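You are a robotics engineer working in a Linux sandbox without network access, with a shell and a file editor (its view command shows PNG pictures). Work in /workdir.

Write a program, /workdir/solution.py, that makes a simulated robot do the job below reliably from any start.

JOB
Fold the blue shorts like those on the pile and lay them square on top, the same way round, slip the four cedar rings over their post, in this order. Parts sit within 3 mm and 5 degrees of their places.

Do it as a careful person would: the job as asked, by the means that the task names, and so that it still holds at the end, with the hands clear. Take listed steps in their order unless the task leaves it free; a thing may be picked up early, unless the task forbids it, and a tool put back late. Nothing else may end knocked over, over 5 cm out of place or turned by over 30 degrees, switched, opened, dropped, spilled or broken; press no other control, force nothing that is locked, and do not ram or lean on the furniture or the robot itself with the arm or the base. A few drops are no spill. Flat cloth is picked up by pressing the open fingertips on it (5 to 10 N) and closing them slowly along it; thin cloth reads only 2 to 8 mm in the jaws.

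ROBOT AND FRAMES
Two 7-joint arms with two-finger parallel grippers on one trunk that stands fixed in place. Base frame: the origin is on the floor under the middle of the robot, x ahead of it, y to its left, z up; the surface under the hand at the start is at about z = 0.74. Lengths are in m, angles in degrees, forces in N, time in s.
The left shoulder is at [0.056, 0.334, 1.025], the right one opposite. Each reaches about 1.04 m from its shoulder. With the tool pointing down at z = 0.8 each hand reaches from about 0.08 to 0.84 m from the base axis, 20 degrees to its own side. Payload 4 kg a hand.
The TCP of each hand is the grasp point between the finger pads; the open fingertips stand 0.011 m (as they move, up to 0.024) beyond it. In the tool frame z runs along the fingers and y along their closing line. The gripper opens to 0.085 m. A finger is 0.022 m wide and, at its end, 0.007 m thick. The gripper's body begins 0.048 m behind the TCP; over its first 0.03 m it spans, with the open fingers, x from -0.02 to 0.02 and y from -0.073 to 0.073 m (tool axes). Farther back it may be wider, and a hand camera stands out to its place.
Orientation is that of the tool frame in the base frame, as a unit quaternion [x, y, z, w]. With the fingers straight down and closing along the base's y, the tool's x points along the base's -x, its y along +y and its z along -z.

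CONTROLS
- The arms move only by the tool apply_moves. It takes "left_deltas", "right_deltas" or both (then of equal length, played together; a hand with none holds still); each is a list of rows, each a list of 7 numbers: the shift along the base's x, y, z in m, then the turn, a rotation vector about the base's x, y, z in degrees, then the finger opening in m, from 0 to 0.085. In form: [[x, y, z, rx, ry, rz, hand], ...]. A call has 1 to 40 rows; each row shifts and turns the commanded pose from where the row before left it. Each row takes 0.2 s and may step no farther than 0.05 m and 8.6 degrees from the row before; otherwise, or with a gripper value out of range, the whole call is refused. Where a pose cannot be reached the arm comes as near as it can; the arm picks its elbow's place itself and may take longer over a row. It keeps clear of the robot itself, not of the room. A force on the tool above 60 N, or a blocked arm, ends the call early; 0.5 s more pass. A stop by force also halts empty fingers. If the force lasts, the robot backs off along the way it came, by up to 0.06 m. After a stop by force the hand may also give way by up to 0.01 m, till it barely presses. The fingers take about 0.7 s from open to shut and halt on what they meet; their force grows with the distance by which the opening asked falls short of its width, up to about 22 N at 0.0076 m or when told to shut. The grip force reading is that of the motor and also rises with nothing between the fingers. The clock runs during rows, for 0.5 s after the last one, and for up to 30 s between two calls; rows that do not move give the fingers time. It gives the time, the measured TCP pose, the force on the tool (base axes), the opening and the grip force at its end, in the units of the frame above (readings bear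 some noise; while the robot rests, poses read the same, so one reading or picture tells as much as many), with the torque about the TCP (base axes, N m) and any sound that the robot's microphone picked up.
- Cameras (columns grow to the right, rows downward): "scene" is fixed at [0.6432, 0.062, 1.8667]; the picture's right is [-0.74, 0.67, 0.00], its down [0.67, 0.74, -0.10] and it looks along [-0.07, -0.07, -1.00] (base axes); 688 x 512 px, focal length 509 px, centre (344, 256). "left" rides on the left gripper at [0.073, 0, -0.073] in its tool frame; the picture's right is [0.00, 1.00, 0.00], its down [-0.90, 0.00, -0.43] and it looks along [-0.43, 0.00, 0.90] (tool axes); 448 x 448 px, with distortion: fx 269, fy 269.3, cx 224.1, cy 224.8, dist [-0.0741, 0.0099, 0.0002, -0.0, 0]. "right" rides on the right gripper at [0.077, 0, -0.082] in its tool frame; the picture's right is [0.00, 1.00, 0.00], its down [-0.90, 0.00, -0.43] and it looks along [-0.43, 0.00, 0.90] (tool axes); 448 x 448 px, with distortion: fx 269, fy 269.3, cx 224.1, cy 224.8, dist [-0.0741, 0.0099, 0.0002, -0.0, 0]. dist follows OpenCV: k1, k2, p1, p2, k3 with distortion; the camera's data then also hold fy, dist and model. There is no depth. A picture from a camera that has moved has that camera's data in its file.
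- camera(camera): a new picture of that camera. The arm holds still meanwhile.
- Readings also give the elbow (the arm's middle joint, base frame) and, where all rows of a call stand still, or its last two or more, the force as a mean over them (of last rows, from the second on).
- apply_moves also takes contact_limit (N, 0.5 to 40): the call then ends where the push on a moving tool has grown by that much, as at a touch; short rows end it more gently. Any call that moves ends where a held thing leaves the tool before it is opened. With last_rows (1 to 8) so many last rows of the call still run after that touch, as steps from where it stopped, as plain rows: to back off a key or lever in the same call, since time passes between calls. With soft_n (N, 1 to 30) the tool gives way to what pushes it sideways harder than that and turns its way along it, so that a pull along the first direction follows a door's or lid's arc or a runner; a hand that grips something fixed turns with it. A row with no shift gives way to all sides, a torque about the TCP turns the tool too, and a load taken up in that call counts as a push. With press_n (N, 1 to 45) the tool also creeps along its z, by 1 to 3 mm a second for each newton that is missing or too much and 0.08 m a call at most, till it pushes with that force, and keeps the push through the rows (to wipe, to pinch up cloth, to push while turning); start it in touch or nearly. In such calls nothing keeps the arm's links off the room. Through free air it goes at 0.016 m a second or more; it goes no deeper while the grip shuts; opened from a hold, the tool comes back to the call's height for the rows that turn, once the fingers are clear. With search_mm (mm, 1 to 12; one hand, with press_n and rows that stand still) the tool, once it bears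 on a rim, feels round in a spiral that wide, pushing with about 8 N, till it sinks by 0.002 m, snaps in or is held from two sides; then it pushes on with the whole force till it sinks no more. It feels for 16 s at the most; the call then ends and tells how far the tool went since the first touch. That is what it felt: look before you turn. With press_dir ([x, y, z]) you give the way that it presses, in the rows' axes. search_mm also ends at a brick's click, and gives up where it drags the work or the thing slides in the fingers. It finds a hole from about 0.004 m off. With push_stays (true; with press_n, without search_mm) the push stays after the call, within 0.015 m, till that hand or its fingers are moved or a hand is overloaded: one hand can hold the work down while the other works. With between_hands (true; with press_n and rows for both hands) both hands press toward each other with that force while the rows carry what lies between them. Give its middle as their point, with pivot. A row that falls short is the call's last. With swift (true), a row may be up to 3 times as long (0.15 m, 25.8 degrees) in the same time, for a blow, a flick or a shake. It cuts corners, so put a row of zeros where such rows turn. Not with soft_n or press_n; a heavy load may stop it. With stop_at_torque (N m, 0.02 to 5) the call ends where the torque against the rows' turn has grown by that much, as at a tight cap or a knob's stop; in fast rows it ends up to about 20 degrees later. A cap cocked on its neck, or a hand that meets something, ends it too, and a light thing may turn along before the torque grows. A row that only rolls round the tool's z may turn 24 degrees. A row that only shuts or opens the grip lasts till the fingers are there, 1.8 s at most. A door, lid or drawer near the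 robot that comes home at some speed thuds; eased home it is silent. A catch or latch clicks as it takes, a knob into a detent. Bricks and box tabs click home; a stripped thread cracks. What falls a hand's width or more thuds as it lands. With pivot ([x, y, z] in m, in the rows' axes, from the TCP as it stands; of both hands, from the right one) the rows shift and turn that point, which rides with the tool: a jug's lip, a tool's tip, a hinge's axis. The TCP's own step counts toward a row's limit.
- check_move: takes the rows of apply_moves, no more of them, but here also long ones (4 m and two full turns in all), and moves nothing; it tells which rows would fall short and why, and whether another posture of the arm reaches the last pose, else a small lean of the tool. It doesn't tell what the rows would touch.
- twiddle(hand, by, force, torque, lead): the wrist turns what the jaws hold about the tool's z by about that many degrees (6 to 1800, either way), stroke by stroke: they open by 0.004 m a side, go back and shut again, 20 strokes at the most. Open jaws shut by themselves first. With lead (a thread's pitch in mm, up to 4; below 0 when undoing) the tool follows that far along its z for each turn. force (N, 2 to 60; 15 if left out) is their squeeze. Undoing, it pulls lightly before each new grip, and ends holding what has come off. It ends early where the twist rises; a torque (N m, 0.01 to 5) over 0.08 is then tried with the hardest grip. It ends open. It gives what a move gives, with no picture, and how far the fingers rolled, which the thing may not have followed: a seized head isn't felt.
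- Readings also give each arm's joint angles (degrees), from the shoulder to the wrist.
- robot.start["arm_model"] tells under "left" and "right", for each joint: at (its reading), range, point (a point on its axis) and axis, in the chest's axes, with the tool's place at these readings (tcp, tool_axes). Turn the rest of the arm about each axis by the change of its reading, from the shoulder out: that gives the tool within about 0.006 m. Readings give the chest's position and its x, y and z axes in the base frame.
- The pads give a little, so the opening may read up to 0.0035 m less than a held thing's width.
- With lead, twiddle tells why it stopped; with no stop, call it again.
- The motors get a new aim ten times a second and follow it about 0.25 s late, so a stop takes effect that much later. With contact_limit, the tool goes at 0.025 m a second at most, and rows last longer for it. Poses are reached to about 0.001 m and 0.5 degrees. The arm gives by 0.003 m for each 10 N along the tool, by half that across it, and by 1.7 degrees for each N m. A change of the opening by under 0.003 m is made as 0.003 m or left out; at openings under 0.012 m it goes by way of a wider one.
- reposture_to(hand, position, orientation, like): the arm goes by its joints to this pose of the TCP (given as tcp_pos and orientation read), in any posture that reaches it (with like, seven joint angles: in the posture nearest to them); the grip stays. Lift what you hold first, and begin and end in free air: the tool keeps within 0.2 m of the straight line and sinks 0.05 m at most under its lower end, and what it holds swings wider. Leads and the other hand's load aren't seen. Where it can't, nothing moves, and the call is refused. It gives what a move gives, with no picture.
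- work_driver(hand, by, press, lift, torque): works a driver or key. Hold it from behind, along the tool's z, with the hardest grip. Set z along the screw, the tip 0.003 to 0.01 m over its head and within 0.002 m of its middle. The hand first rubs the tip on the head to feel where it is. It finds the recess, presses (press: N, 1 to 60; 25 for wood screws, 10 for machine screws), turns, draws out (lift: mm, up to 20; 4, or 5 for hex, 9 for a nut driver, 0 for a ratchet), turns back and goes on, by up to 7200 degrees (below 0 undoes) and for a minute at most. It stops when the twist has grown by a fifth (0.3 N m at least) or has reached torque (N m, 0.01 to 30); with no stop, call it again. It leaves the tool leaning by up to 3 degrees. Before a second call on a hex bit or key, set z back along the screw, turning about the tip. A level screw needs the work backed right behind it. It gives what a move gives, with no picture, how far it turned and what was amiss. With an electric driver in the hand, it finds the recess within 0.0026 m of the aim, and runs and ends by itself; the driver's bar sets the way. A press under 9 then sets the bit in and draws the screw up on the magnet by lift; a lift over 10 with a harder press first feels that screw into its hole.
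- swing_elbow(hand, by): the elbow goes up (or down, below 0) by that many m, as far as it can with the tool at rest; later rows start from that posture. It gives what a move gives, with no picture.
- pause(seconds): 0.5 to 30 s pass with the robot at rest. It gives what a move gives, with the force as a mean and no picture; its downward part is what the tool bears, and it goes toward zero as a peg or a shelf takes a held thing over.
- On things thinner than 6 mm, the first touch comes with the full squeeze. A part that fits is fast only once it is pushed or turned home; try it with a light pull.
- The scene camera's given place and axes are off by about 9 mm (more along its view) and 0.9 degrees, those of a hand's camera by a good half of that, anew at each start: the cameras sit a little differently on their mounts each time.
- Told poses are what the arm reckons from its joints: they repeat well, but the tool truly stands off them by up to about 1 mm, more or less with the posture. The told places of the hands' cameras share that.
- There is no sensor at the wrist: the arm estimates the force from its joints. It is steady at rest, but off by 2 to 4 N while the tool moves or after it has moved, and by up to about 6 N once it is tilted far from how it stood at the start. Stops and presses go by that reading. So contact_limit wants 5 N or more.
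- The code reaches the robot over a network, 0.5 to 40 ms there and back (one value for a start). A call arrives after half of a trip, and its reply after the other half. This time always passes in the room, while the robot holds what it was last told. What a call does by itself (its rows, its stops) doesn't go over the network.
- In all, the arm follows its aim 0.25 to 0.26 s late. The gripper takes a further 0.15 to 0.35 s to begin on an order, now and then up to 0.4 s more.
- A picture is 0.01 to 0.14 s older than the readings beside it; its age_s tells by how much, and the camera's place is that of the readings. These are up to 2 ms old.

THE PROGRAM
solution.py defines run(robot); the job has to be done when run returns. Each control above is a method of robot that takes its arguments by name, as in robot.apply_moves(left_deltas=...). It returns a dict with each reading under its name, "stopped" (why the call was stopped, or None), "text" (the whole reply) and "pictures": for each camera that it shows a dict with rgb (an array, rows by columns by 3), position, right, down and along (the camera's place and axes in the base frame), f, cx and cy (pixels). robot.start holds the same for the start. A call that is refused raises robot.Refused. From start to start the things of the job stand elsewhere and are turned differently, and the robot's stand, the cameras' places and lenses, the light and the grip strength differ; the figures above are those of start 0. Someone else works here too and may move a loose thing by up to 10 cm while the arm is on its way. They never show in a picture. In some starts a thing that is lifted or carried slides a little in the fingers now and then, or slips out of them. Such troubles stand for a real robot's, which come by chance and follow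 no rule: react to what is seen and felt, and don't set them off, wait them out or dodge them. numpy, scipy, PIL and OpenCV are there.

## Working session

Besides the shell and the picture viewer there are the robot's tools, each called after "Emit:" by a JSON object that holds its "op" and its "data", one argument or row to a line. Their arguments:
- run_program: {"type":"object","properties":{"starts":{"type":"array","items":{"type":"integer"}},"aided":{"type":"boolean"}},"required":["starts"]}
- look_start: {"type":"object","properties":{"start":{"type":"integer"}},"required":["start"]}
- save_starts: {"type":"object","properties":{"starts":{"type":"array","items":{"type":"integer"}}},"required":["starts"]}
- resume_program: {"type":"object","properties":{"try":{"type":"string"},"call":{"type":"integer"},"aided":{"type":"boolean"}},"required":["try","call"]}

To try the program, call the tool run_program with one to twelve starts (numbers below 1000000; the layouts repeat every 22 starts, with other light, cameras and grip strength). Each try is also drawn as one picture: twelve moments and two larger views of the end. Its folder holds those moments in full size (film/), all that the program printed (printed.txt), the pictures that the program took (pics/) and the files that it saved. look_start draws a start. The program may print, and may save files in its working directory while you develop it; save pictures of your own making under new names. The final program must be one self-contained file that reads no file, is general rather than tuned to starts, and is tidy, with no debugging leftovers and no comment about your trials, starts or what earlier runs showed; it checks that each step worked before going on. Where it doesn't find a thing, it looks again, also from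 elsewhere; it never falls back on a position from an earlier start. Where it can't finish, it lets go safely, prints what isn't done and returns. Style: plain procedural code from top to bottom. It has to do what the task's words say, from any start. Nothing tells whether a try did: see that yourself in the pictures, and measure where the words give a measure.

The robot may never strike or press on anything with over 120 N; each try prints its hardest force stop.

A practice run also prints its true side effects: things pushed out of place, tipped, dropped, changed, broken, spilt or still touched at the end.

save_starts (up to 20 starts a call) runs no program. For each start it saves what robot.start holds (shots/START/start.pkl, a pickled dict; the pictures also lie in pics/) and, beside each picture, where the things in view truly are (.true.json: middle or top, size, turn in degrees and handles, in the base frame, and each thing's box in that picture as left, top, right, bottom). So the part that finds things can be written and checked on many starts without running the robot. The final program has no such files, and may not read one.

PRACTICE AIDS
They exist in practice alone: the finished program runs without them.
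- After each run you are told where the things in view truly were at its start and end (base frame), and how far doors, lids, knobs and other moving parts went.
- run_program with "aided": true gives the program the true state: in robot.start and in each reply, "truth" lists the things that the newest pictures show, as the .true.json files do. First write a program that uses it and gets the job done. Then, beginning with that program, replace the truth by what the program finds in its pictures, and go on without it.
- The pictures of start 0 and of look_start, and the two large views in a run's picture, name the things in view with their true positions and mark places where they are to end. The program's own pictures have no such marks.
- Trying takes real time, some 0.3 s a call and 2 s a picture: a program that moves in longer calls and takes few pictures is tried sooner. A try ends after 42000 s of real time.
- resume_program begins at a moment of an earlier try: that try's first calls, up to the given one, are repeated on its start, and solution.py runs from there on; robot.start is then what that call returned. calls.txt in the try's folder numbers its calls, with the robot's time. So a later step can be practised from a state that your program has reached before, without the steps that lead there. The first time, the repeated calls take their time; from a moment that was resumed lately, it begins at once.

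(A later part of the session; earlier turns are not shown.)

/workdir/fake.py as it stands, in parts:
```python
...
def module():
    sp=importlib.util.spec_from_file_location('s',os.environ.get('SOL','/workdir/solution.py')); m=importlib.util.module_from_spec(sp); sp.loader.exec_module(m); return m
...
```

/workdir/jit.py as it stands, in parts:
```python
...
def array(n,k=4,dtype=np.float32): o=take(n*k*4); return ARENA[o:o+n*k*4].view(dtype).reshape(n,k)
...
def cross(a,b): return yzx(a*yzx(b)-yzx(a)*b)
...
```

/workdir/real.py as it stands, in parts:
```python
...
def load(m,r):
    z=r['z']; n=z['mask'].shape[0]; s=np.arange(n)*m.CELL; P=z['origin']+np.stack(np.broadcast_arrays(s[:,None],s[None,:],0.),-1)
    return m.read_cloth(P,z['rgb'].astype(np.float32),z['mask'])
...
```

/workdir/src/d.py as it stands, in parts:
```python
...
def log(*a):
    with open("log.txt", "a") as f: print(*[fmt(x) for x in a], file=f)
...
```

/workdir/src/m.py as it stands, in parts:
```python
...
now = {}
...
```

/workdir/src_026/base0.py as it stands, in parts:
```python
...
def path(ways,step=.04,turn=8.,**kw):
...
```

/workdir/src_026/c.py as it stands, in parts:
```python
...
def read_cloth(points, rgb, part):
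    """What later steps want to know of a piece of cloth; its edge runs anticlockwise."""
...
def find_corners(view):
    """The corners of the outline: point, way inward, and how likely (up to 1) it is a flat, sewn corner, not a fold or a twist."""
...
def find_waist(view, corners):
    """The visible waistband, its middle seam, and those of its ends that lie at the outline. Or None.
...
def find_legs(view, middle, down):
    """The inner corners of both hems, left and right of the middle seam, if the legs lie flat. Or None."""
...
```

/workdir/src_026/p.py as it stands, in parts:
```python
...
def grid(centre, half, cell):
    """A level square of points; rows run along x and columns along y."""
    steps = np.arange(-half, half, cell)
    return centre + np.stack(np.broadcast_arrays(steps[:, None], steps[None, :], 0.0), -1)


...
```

View /workdir/v/a.png

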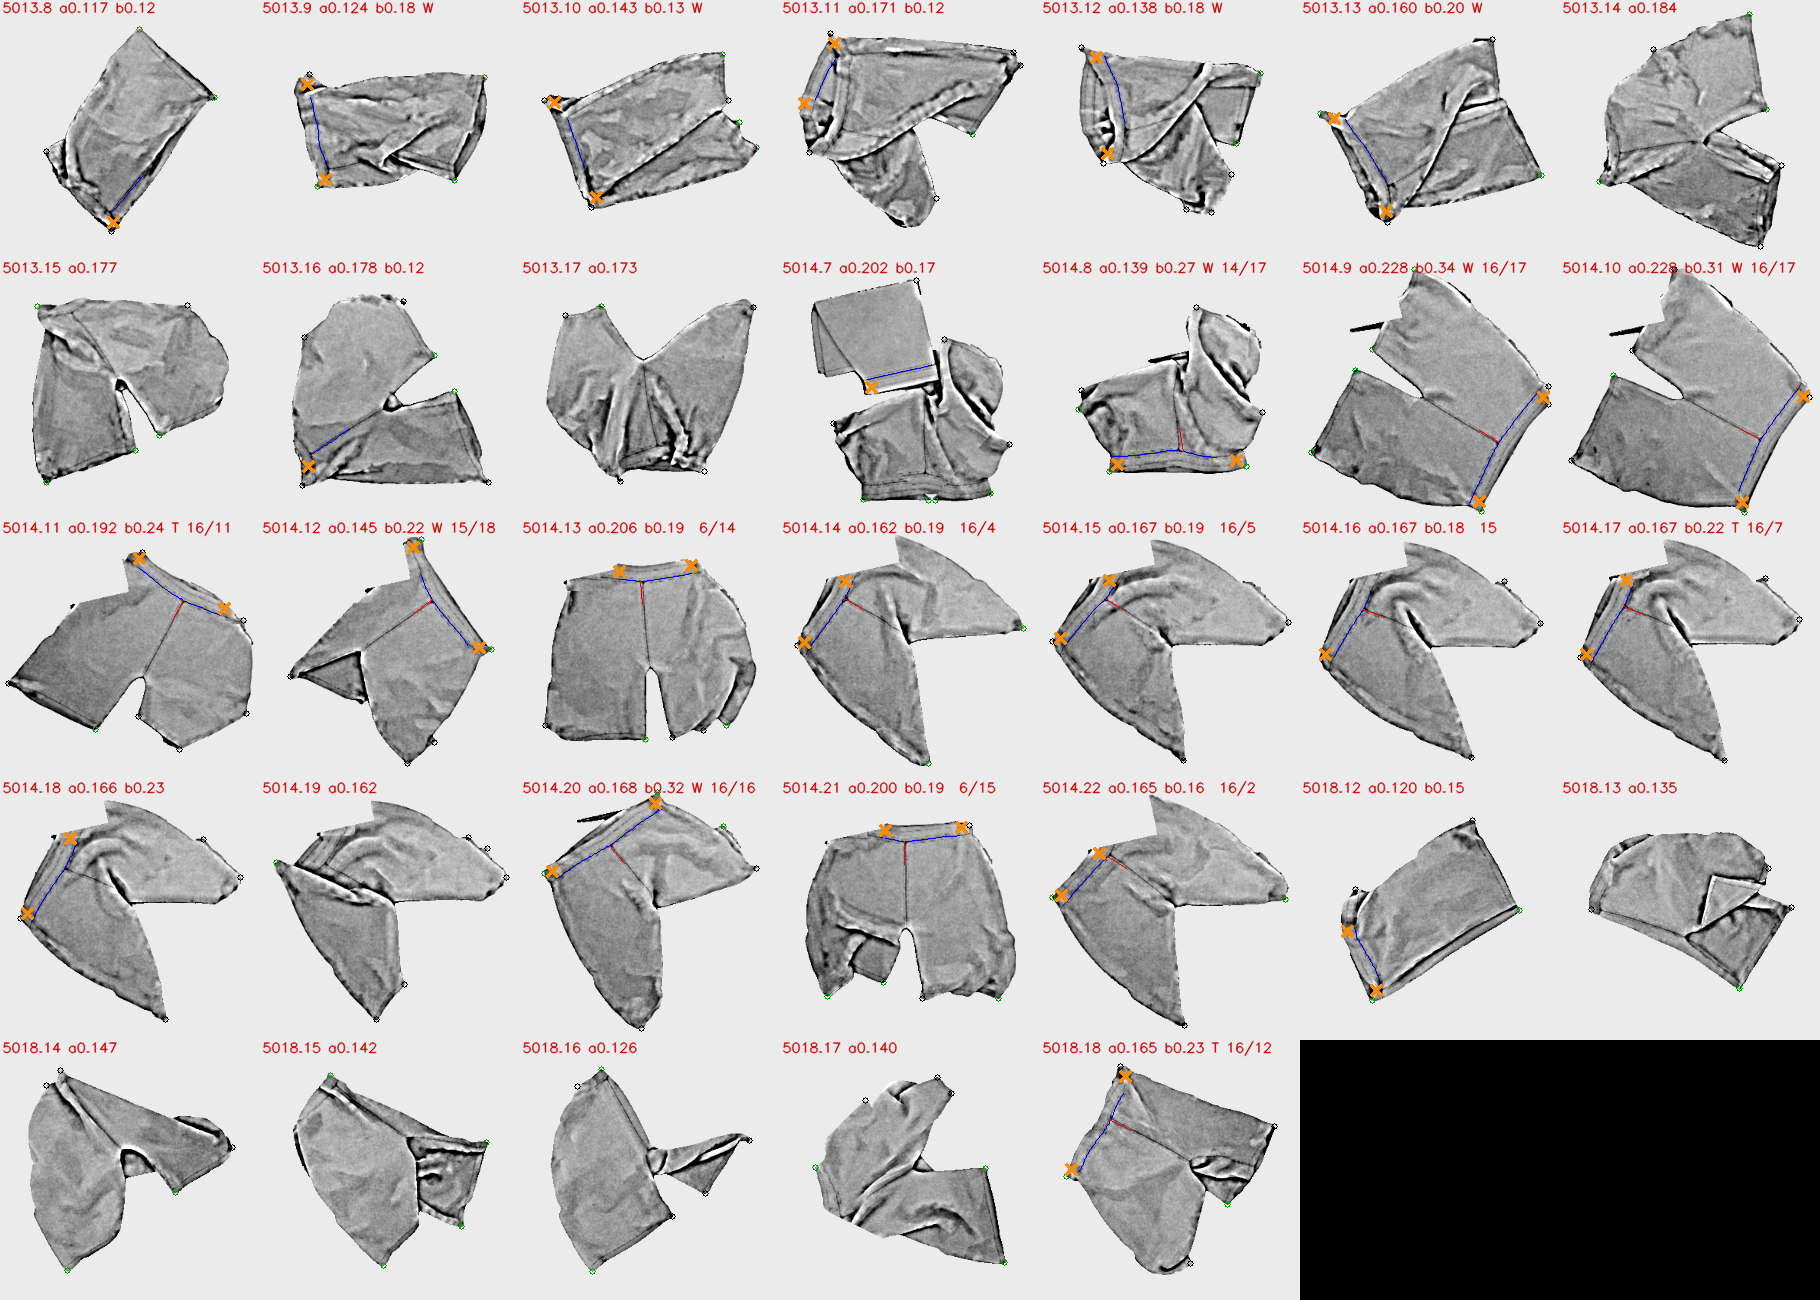

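```bash
cd /workdir; export OMP_NUM_THREADS=1; grep -E "^(BERTH|PILE |> (push|drag|move_pile|spread|lay|shift)|< (push|move_pile|drag))" runs/027_start5014/log.txt | cut -c1-200 | head -48; cat tv.py | head -5; python tv.py 027 450 4 5014:3:14 2>&1 | tail -3
```

```text
BERTH [0.426, -0.594, 0.74] 7.316 from [0.408, -0.806, 0.74] -45.184
> shift real=437 right {'kind': 'post', 'place': [0.927, -0.313, 0.747]} [0.232, -0.98, 0.747]
> shift real=581 right {'kind': 'ring', 'place': [0.707, -0.172, 0.748]} [0.105, -0.935, 0.748]
> shift real=657 right {'kind': 'ring', 'place': [0.769, -0.435, 0.748]} [0.315, -1.066, 0.748]
> shift real=727 right {'kind': 'ring', 'place': [0.319, -0.522, 0.748]} [0.007, -0.919, 0.748]
> lay real=1361 right [0.847, [0.622, -0.52, 0.74], [-0.609, -0.793, 0.0]] 0.446 {'left': 0.44, 'right': 0.44}
> move_pile real=1627 [[0.282, -0.467, 0.74], [0.992, 0.127, 0.0]] 0.025 True
> drag real=1627 [[0.282, -0.467, 0.74], [0.992, 0.127, 0.0]]
< drag True
PILE [0.426, -0.704, 0.74] -28.631 guess [0.418, -0.685, 0.74] -15.184
> drag real=1687 [[0.282, -0.467, 0.74], [0.992, 0.127, 0.0]]
< drag True
PILE [0.437, -0.632, 0.74] -16.8 guess [0.426, -0.612, 0.74] 1.369
> push real=1750 [[0.282, -0.467, 0.74], [0.992, 0.127, 0.0]]
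< push True
PILE [0.458, -0.573, 0.74] -10.501 guess [0.447, -0.578, 0.74] -5.68
> push real=1825 [[0.282, -0.467, 0.74], [0.992, 0.127, 0.0]]
< push True
PILE [0.419, -0.582, 0.74] 12.636 guess [0.427, -0.579, 0.74] 5.911
< move_pile True
> spread real=1943 left [0.697, [0.869, -0.114, 0.74], [0.5, 0.866, 0.0]]
> lay real=2105 left [0.697, [0.869, -0.114, 0.74], [0.5, 0.866, 0.0]] 0.313 {'left': 0.44, 'right': 0.44}
> spread real=2421 left [0.663, [0.869, -0.114, 0.74], [0.5, 0.866, 0.0]]
> lay real=2581 left [0.663, [0.869, -0.114, 0.74], [0.5, 0.866, 0.0]] 0.322 {'left': 0.44, 'right': 0.44}
> lay real=3047 right [1.327, [0.607, -0.534, 0.74], [-0.707, -0.707, 0.0]] 0.456 {'left': 0.44, 'right': 0.44}
> lay real=3656 right [1.352, [0.607, -0.534, 0.74], [-0.707, -0.707, 0.0]] 0.461 {'left': 0.44, 'right': 0.44}
> spread real=3941 right [1.207, [0.526, -0.334, 0.74], [-1.0, 0.0, 0.0]]
> lay real=4098 right [1.207, [0.526, -0.334, 0.74], [-1.0, 0.0, 0.0]] 0.309 {'left': 0.44, 'right': 0.44}
> lay real=4514 left [1.372, [0.853, -0.213, 0.74], [0.609, 0.793, 0.0]] 0.4 {'left': 0.44, 'right': 0.44}
> lay real=5122 left [1.372, [0.853, -0.213, 0.74], [0.609, 0.793, 0.0]] 0.4 {'left': 0.44, 'right': 0.44}
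> spread real=5802 right [1.209, [0.526, -0.334, 0.74], [-1.0, 0.0, 0.0]]
> lay real=6450 left [1.372, [0.853, -0.213, 0.74], [0.609, 0.793, 0.0]] 0.4 {'left': 0.44, 'right': 0.44}
> spread real=6718 right [1.193, [0.526, -0.334, 0.74], [-1.0, 0.0, 0.0]]
> lay real=6886 right [1.193, [0.526, -0.334, 0.74], [-1.0, 0.0, 0.0]] 0.322 {'left': 0.44, 'right': 0.44}
> lay real=7345 left [1.372, [0.853, -0.213, 0.74], [0.609, 0.793, 0.0]] 0.4 {'left': 0.44, 'right': 0.44}
> move_pile real=7570 [[0.421, -0.614, 0.74], [0.705, -0.709, -0.0]] 0.007 False
> push real=7570 [[0.421, -0.614, 0.74], [0.705, -0.709, -0.0]]
< push True
PILE [0.473, -0.733, 0.74] -3.106 guess [0.447, -0.724, 0.74] -10.351
> push real=7653 [[0.421, -0.614, 0.74], [0.705, -0.709, -0.0]]
< push True
PILE [0.482, -0.84, 0.74] -13.35 guess [0.469, -0.834, 0.74] -16.645
> push real=7694 [[0.421, -0.614, 0.74], [0.705, -0.709, -0.0]]
< push True
PILE [0.395, -0.812, 0.74] -30.75 guess [0.392, -0.813, 0.74] -30.984
> push real=7722 [[0.421, -0.614, 0.74], [0.705, -0.709, -0.0]]
< push True
PILE [0.406, -0.825, 0.74] -39.064 guess [0.406, -0.827, 0.74] -39.937
# views in the table's frame, with grips (orange), releases of the lay before (green), the pile and the reach circles
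import sys,re,pickle,cv2,numpy as np
from fake import module
m=module(); run=sys.argv[1]; W=int(sys.argv[2]); N=int(sys.argv[3]); ims=[]
for st in sys.argv[4:]:
```

View /workdir/v/a.png

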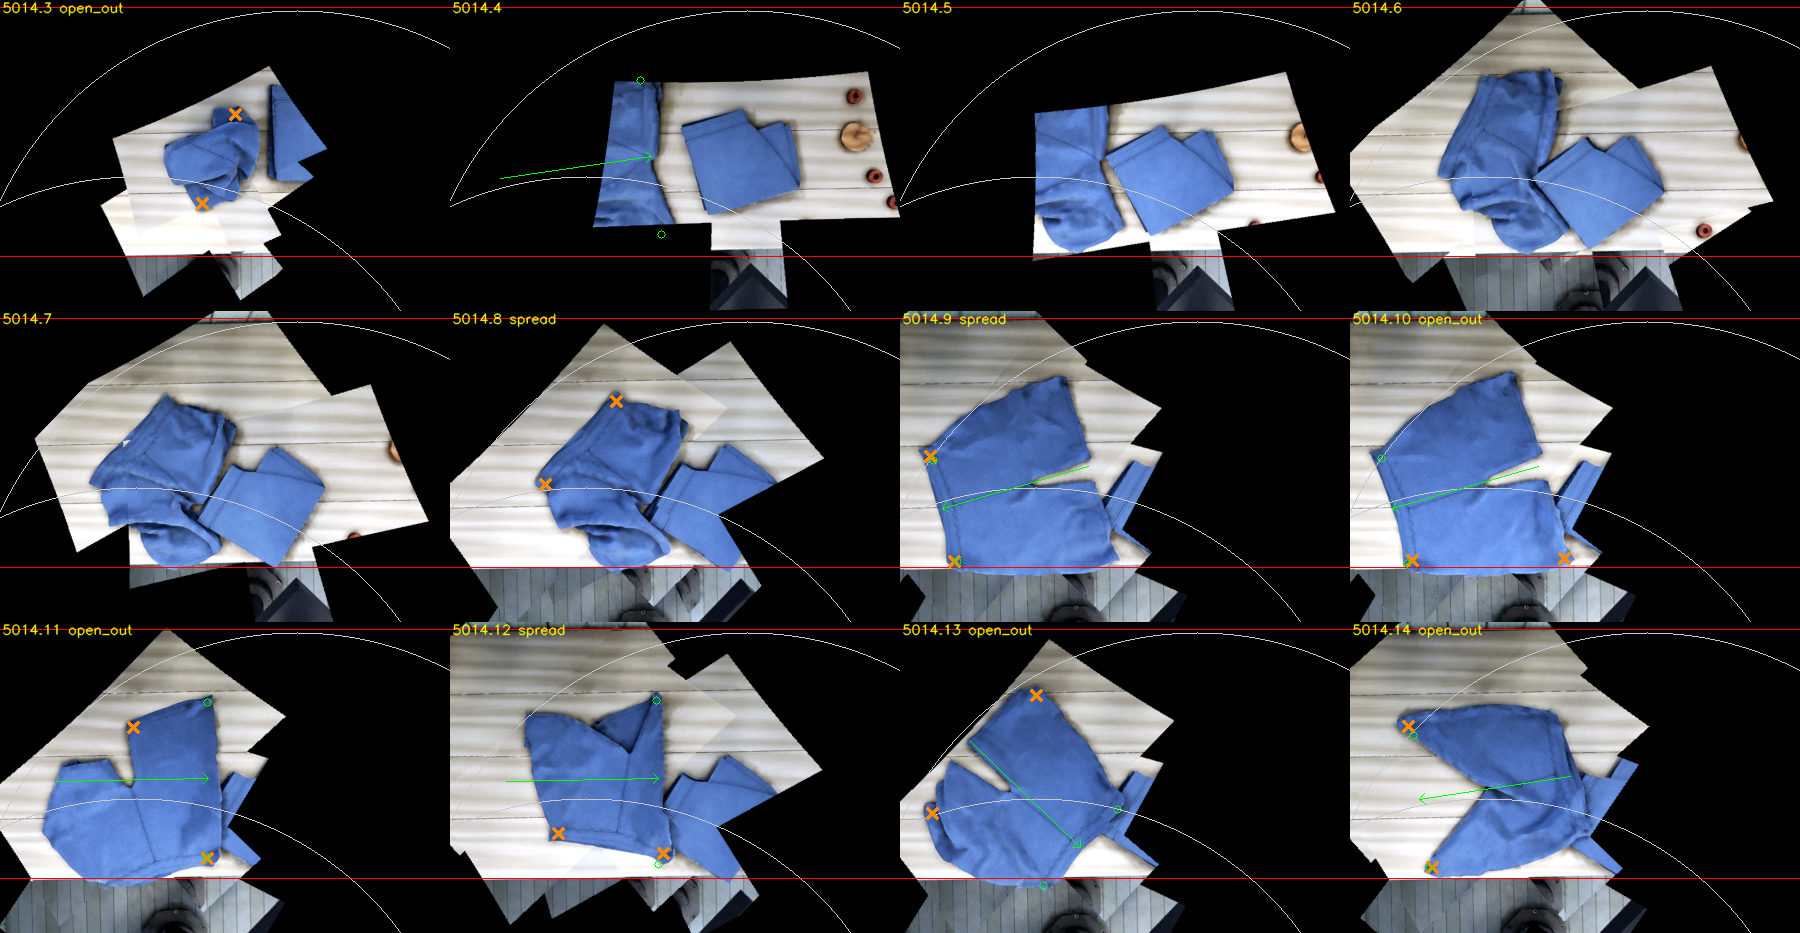

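```bash
cd /workdir; export OMP_NUM_THREADS=1; grep -h "^TRUTH" runs/027_start5012/log.txt runs/027_start5020/log.txt | cut -c1-900; python - <<'EOF'
import json,glob,re,numpy as np
f=sorted(glob.glob('shots/3/pics/*true.json'))
for g in f:
    for t in json.load(open(g)) if isinstance(json.load(open(g)),list) else json.load(open(g)).get('things',[]):
        if 'folded' in t['name']: print({k:v for k,v in t.items() if k!='box'})
for d in sorted(glob.glob('runs/02[3-7]*')):
    L=open(d+'/log.txt').read().split('\n')
    for i,l in enumerate(L):
        if l.startswith('TRUTH {'):
            T=eval(l[6:]); o,a=[np.array(eval(x)) for x in re.findall(r'\[.*?\]',L[i+1])]; r=-np.cross([0,0,1],a)
            loc=lambda p:np.round((np.array(p)-o)@np.c_[a,r]*1000).astype(int).tolist()
            print(d[5:].replace('start',''),L[i-1][5],'size',T.get('size'),'rect',loc(T['corners']),'own',loc(T['own_corners']),'neck',loc(T['neck']))
EOF
python - <<'EOF'
import sys; sys.path.insert(0,'/workdir')
import os; os.chdir('/workdir')
import re,pickle,numpy as np
from fake import module
m=module(); d='runs/027_start5014'; m.now.update(pickle.load(open(d+'/world.pkl','rb')))
for k in (9,10,13,21):
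    z=np.load(f'{d}/v{k:02d}.npz'); v=m.read_cloth(m.grid(z['origin']+[.6,.6,0],.6,m.CELL),z['rgb'].astype(np.float32),z['mask']>0)
    w=m.find_waist(v,m.find_corners(v)); s,dn=w['seam']; print(k,m.find_legs(v,s-.04*dn,dn))
EOF
grep -n "find_legs" runs/027_start5014/log.txt
```

```text
TRUTH {'name': 'blue shorts', 'centre': [0.658, -0.485, 0.784], 'corners': [[0.493, -0.436, 0.791], [0.605, -0.653, 0.783], [0.819, -0.493, 0.781], [0.753, -0.321, 0.787]], 'top_z': 0.807, 'own_corners': [[0.79, -0.538, 0.784], [0.77, -0.586, 0.782], [0.818, -0.486, 0.787], [0.799, -0.447, 0.773]], 'lies_open': 0.3, 'neck': [0.757, -0.331, 0.788]}
TRUTH {'name': 'blue shorts', 'centre': [0.708, -0.167, 0.783], 'corners': [[0.571, -0.067, 0.783], [0.609, -0.321, 0.781], [0.808, -0.314, 0.774], [0.839, -0.035, 0.788]], 'top_z': 0.81, 'own_corners': [[0.813, -0.302, 0.78], [0.802, -0.303, 0.774], [0.853, -0.199, 0.796], [0.843, -0.201, 0.777]], 'lies_open': 0.29, 'neck': [0.839, -0.035, 0.788]}
023_15 9 size None rect [[-5, 19], [-16, 265], [197, 284], [243, 24]] own [[200, 273], [137, 293], [268, 150], [256, 174]] neck [234, 31]
023_20 1 size None rect [[102, -30], [34, 275], [313, 257], [380, -22]] own [[316, 25], [141, 299], [313, 228], [340, -31]] neck [360, 112]
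023_3 1 size None rect [[41, 8], [30, 291], [292, 198], [282, 4]] own [[217, 270], [177, 275], [291, 199], [289, 147]] neck [287, 26]
023_6 1 size None rect [[-17, 17], [-8, 274], [189, 299], [253, 38]] own [[180, 257], [188, 286], [227, 232], [256, 182]] neck [250, 66]
023_8 1 size None rect [[-21, 13], [7, 282], [180, 283], [261, 23]] own [[190, 257], [163, 268], [256, 186], [240, 168]] neck [262, 28]
023_9 1 size None rect [[-25, 41], [-5, 305], [259, 237], [283, 26]] own [[146, 288], [208, 239], [263, 184], [260, 226]] neck [272, 47]
024_22 F size None rect [[9, 264], [169, 277], [296, -98], [13, 19]] own [[168, 275], [207, -88], [310, 79], [242, 121]] neck [223, -23]
024_5 T size None rect [[-2, 33], [-7, 281], [271, 194], [242, 25]] own [[204, 246], [163, 278], [271, 194], [253, 195]] neck [250, 47]
024_5 T size None rect [[-2, 33], [-5, 280], [267, 197], [243, 25]] own [[203, 246], [164, 277], [267, 197], [253, 196]] neck [251, 48]
024_5 T size None rect [[-14, 39], [-7, 283], [264, 202], [257, 42]] own [[202, 246], [163, 277], [264, 202], [253, 196]] neck [250, 49]
024_86 T size None rect [[5, 9], [1, 289], [167, 315], [266, 36]] own [[199, 262], [167, 315], [256, 228], [257, 172]] neck [268, 56]
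024_86 T size None rect [[5, 9], [0, 289], [167, 315], [266, 36]] own [[199, 262], [167, 315], [256, 227], [257, 172]] neck [268, 56]
024_86 T size None rect [[1, 8], [0, 289], [167, 315], [267, 38]] own [[199, 262], [167, 315], [257, 226], [257, 172]] neck [269, 58]
025_100 T size None rect [[-2, 17], [-18, 250], [187, 266], [264, 14]] own [[191, 252], [132, 264], [258, 167], [253, 170]] neck [265, 19]
025_101 T size None rect [[16, 262], [236, 267], [280, 37], [15, 6]] own [[235, 241], [230, 259], [224, 230], [258, 141]] neck [257, 60]
025_105 F size None rect [[30, -8], [7, 263], [283, 218], [245, -70]] own [[288, 18], [181, 290], [277, 194], [310, 13]] neck [305, 78]
025_105 T size None rect [[5, -4], [5, 268], [208, 260], [261, -11]] own [[188, 278], [203, 256], [269, 145], [252, 167]] neck [248, 2]
025_108 F size None rect [[-10, 11], [-11, 266], [191, 283], [245, 15]] own [[193, 273], [196, 263], [233, 190], [257, 151]] neck [248, 34]
025_109 F size None rect [[-15, 265], [169, 297], [266, 54], [1, 20]] own [[175, 289], [146, 283], [232, 188], [212, 190]] neck [265, 59]
025_89 F size None rect [[111, -164], [8, 264], [217, 331], [424, 19]] own [[111, -164], [149, 293], [210, 315], [448, 131]] neck [328, 211]
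025_90 F size None rect [[-30, 230], [191, 283], [236, 41], [-1, -9]] own [[219, 245], [195, 276], [172, 209], [202, 174]] neck [236, 49]
025_91 T size None rect [[3, 7], [1, 284], [242, 239], [245, 4]] own [[212, 227], [151, 282], [235, 198], [241, 154]] neck [184, 248]
025_93 T size None rect [[6, -11], [-6, 251], [204, 272], [275, 24]] own [[209, 260], [184, 279], [247, 178], [264, 170]] neck [277, 39]
025_95 F size None rect [[16, 287], [213, 284], [311, -33], [15, 0]] own [[208, -56], [213, 272], [235, 230], [300, -25]] neck [295, 116]
025_98 F size None rect [[9, -7], [-3, 266], [204, 262], [284, 39]] own [[210, 250], [155, 277], [268, 187], [253, 179]] neck [283, 37]
027_5012 T size None rect [[-7, 20], [-13, 264], [252, 226], [276, 43]] own [[205, 252], [164, 284], [254, 219], [256, 176]] neck [275, 54]
027_5015 F size None rect [[3, 15], [-7, 256], [178, 294], [273, 46]] own [[188, 264], [172, 287], [238, 205], [231, 180]] neck [271, 64]
027_5015 F size None rect [[4, 4], [-5, 264], [188, 276], [317, 14]] own [[273, 22], [190, 271], [239, 201], [291, 4]] neck [271, 139]
027_5017 T size None rect [[-5, -1], [-2, 258], [187, 269], [263, 26]] own [[201, 245], [187, 269], [246, 202], [272, 162]] neck [250, 39]
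027_5019 F size None rect [[-26, 46], [-13, 300], [244, 230], [257, 63]] own [[182, 270], [154, 307], [242, 230], [236, 190]] neck [257, 63]
027_5020 T size None rect [[-10, 6], [-6, 263], [192, 282], [260, 10]] own [[199, 271], [188, 270], [252, 174], [242, 175]] neck [260, 10]
027_5022 F size None rect [[-22, 255], [207, 339], [322, 212], [212, 95]] own [[190, 274], [132, 267], [200, 338], [209, 299]] neck [310, 223]
027_5022 F size None rect [[2, 38], [-16, 267], [216, 279], [315, 1]] own [[157, 281], [217, 267], [315, 1], [212, 212]] neck [238, 80]
027_5023 F size None rect [[-19, 262], [206, 253], [211, 2], [10, -10]] own [[204, 246], [198, 244], [182, 238], [207, 191]] neck [228, 78]
9 None
10 None
13 [array([ 0.96602024, -0.25494174,  0.745     ]), array([ 0.97150005, -0.32338718,  0.745     ])]
21 None
150:< find_legs None
166:< find_legs None
182:< find_legs None
213:< find_legs [[0.966, -0.255, 0.745], [0.972, -0.323, 0.745]]
229:< find_legs None
245:< find_legs None
256:< find_legs None
267:< find_legs None
301:< find_legs None
317:< find_legs None
```

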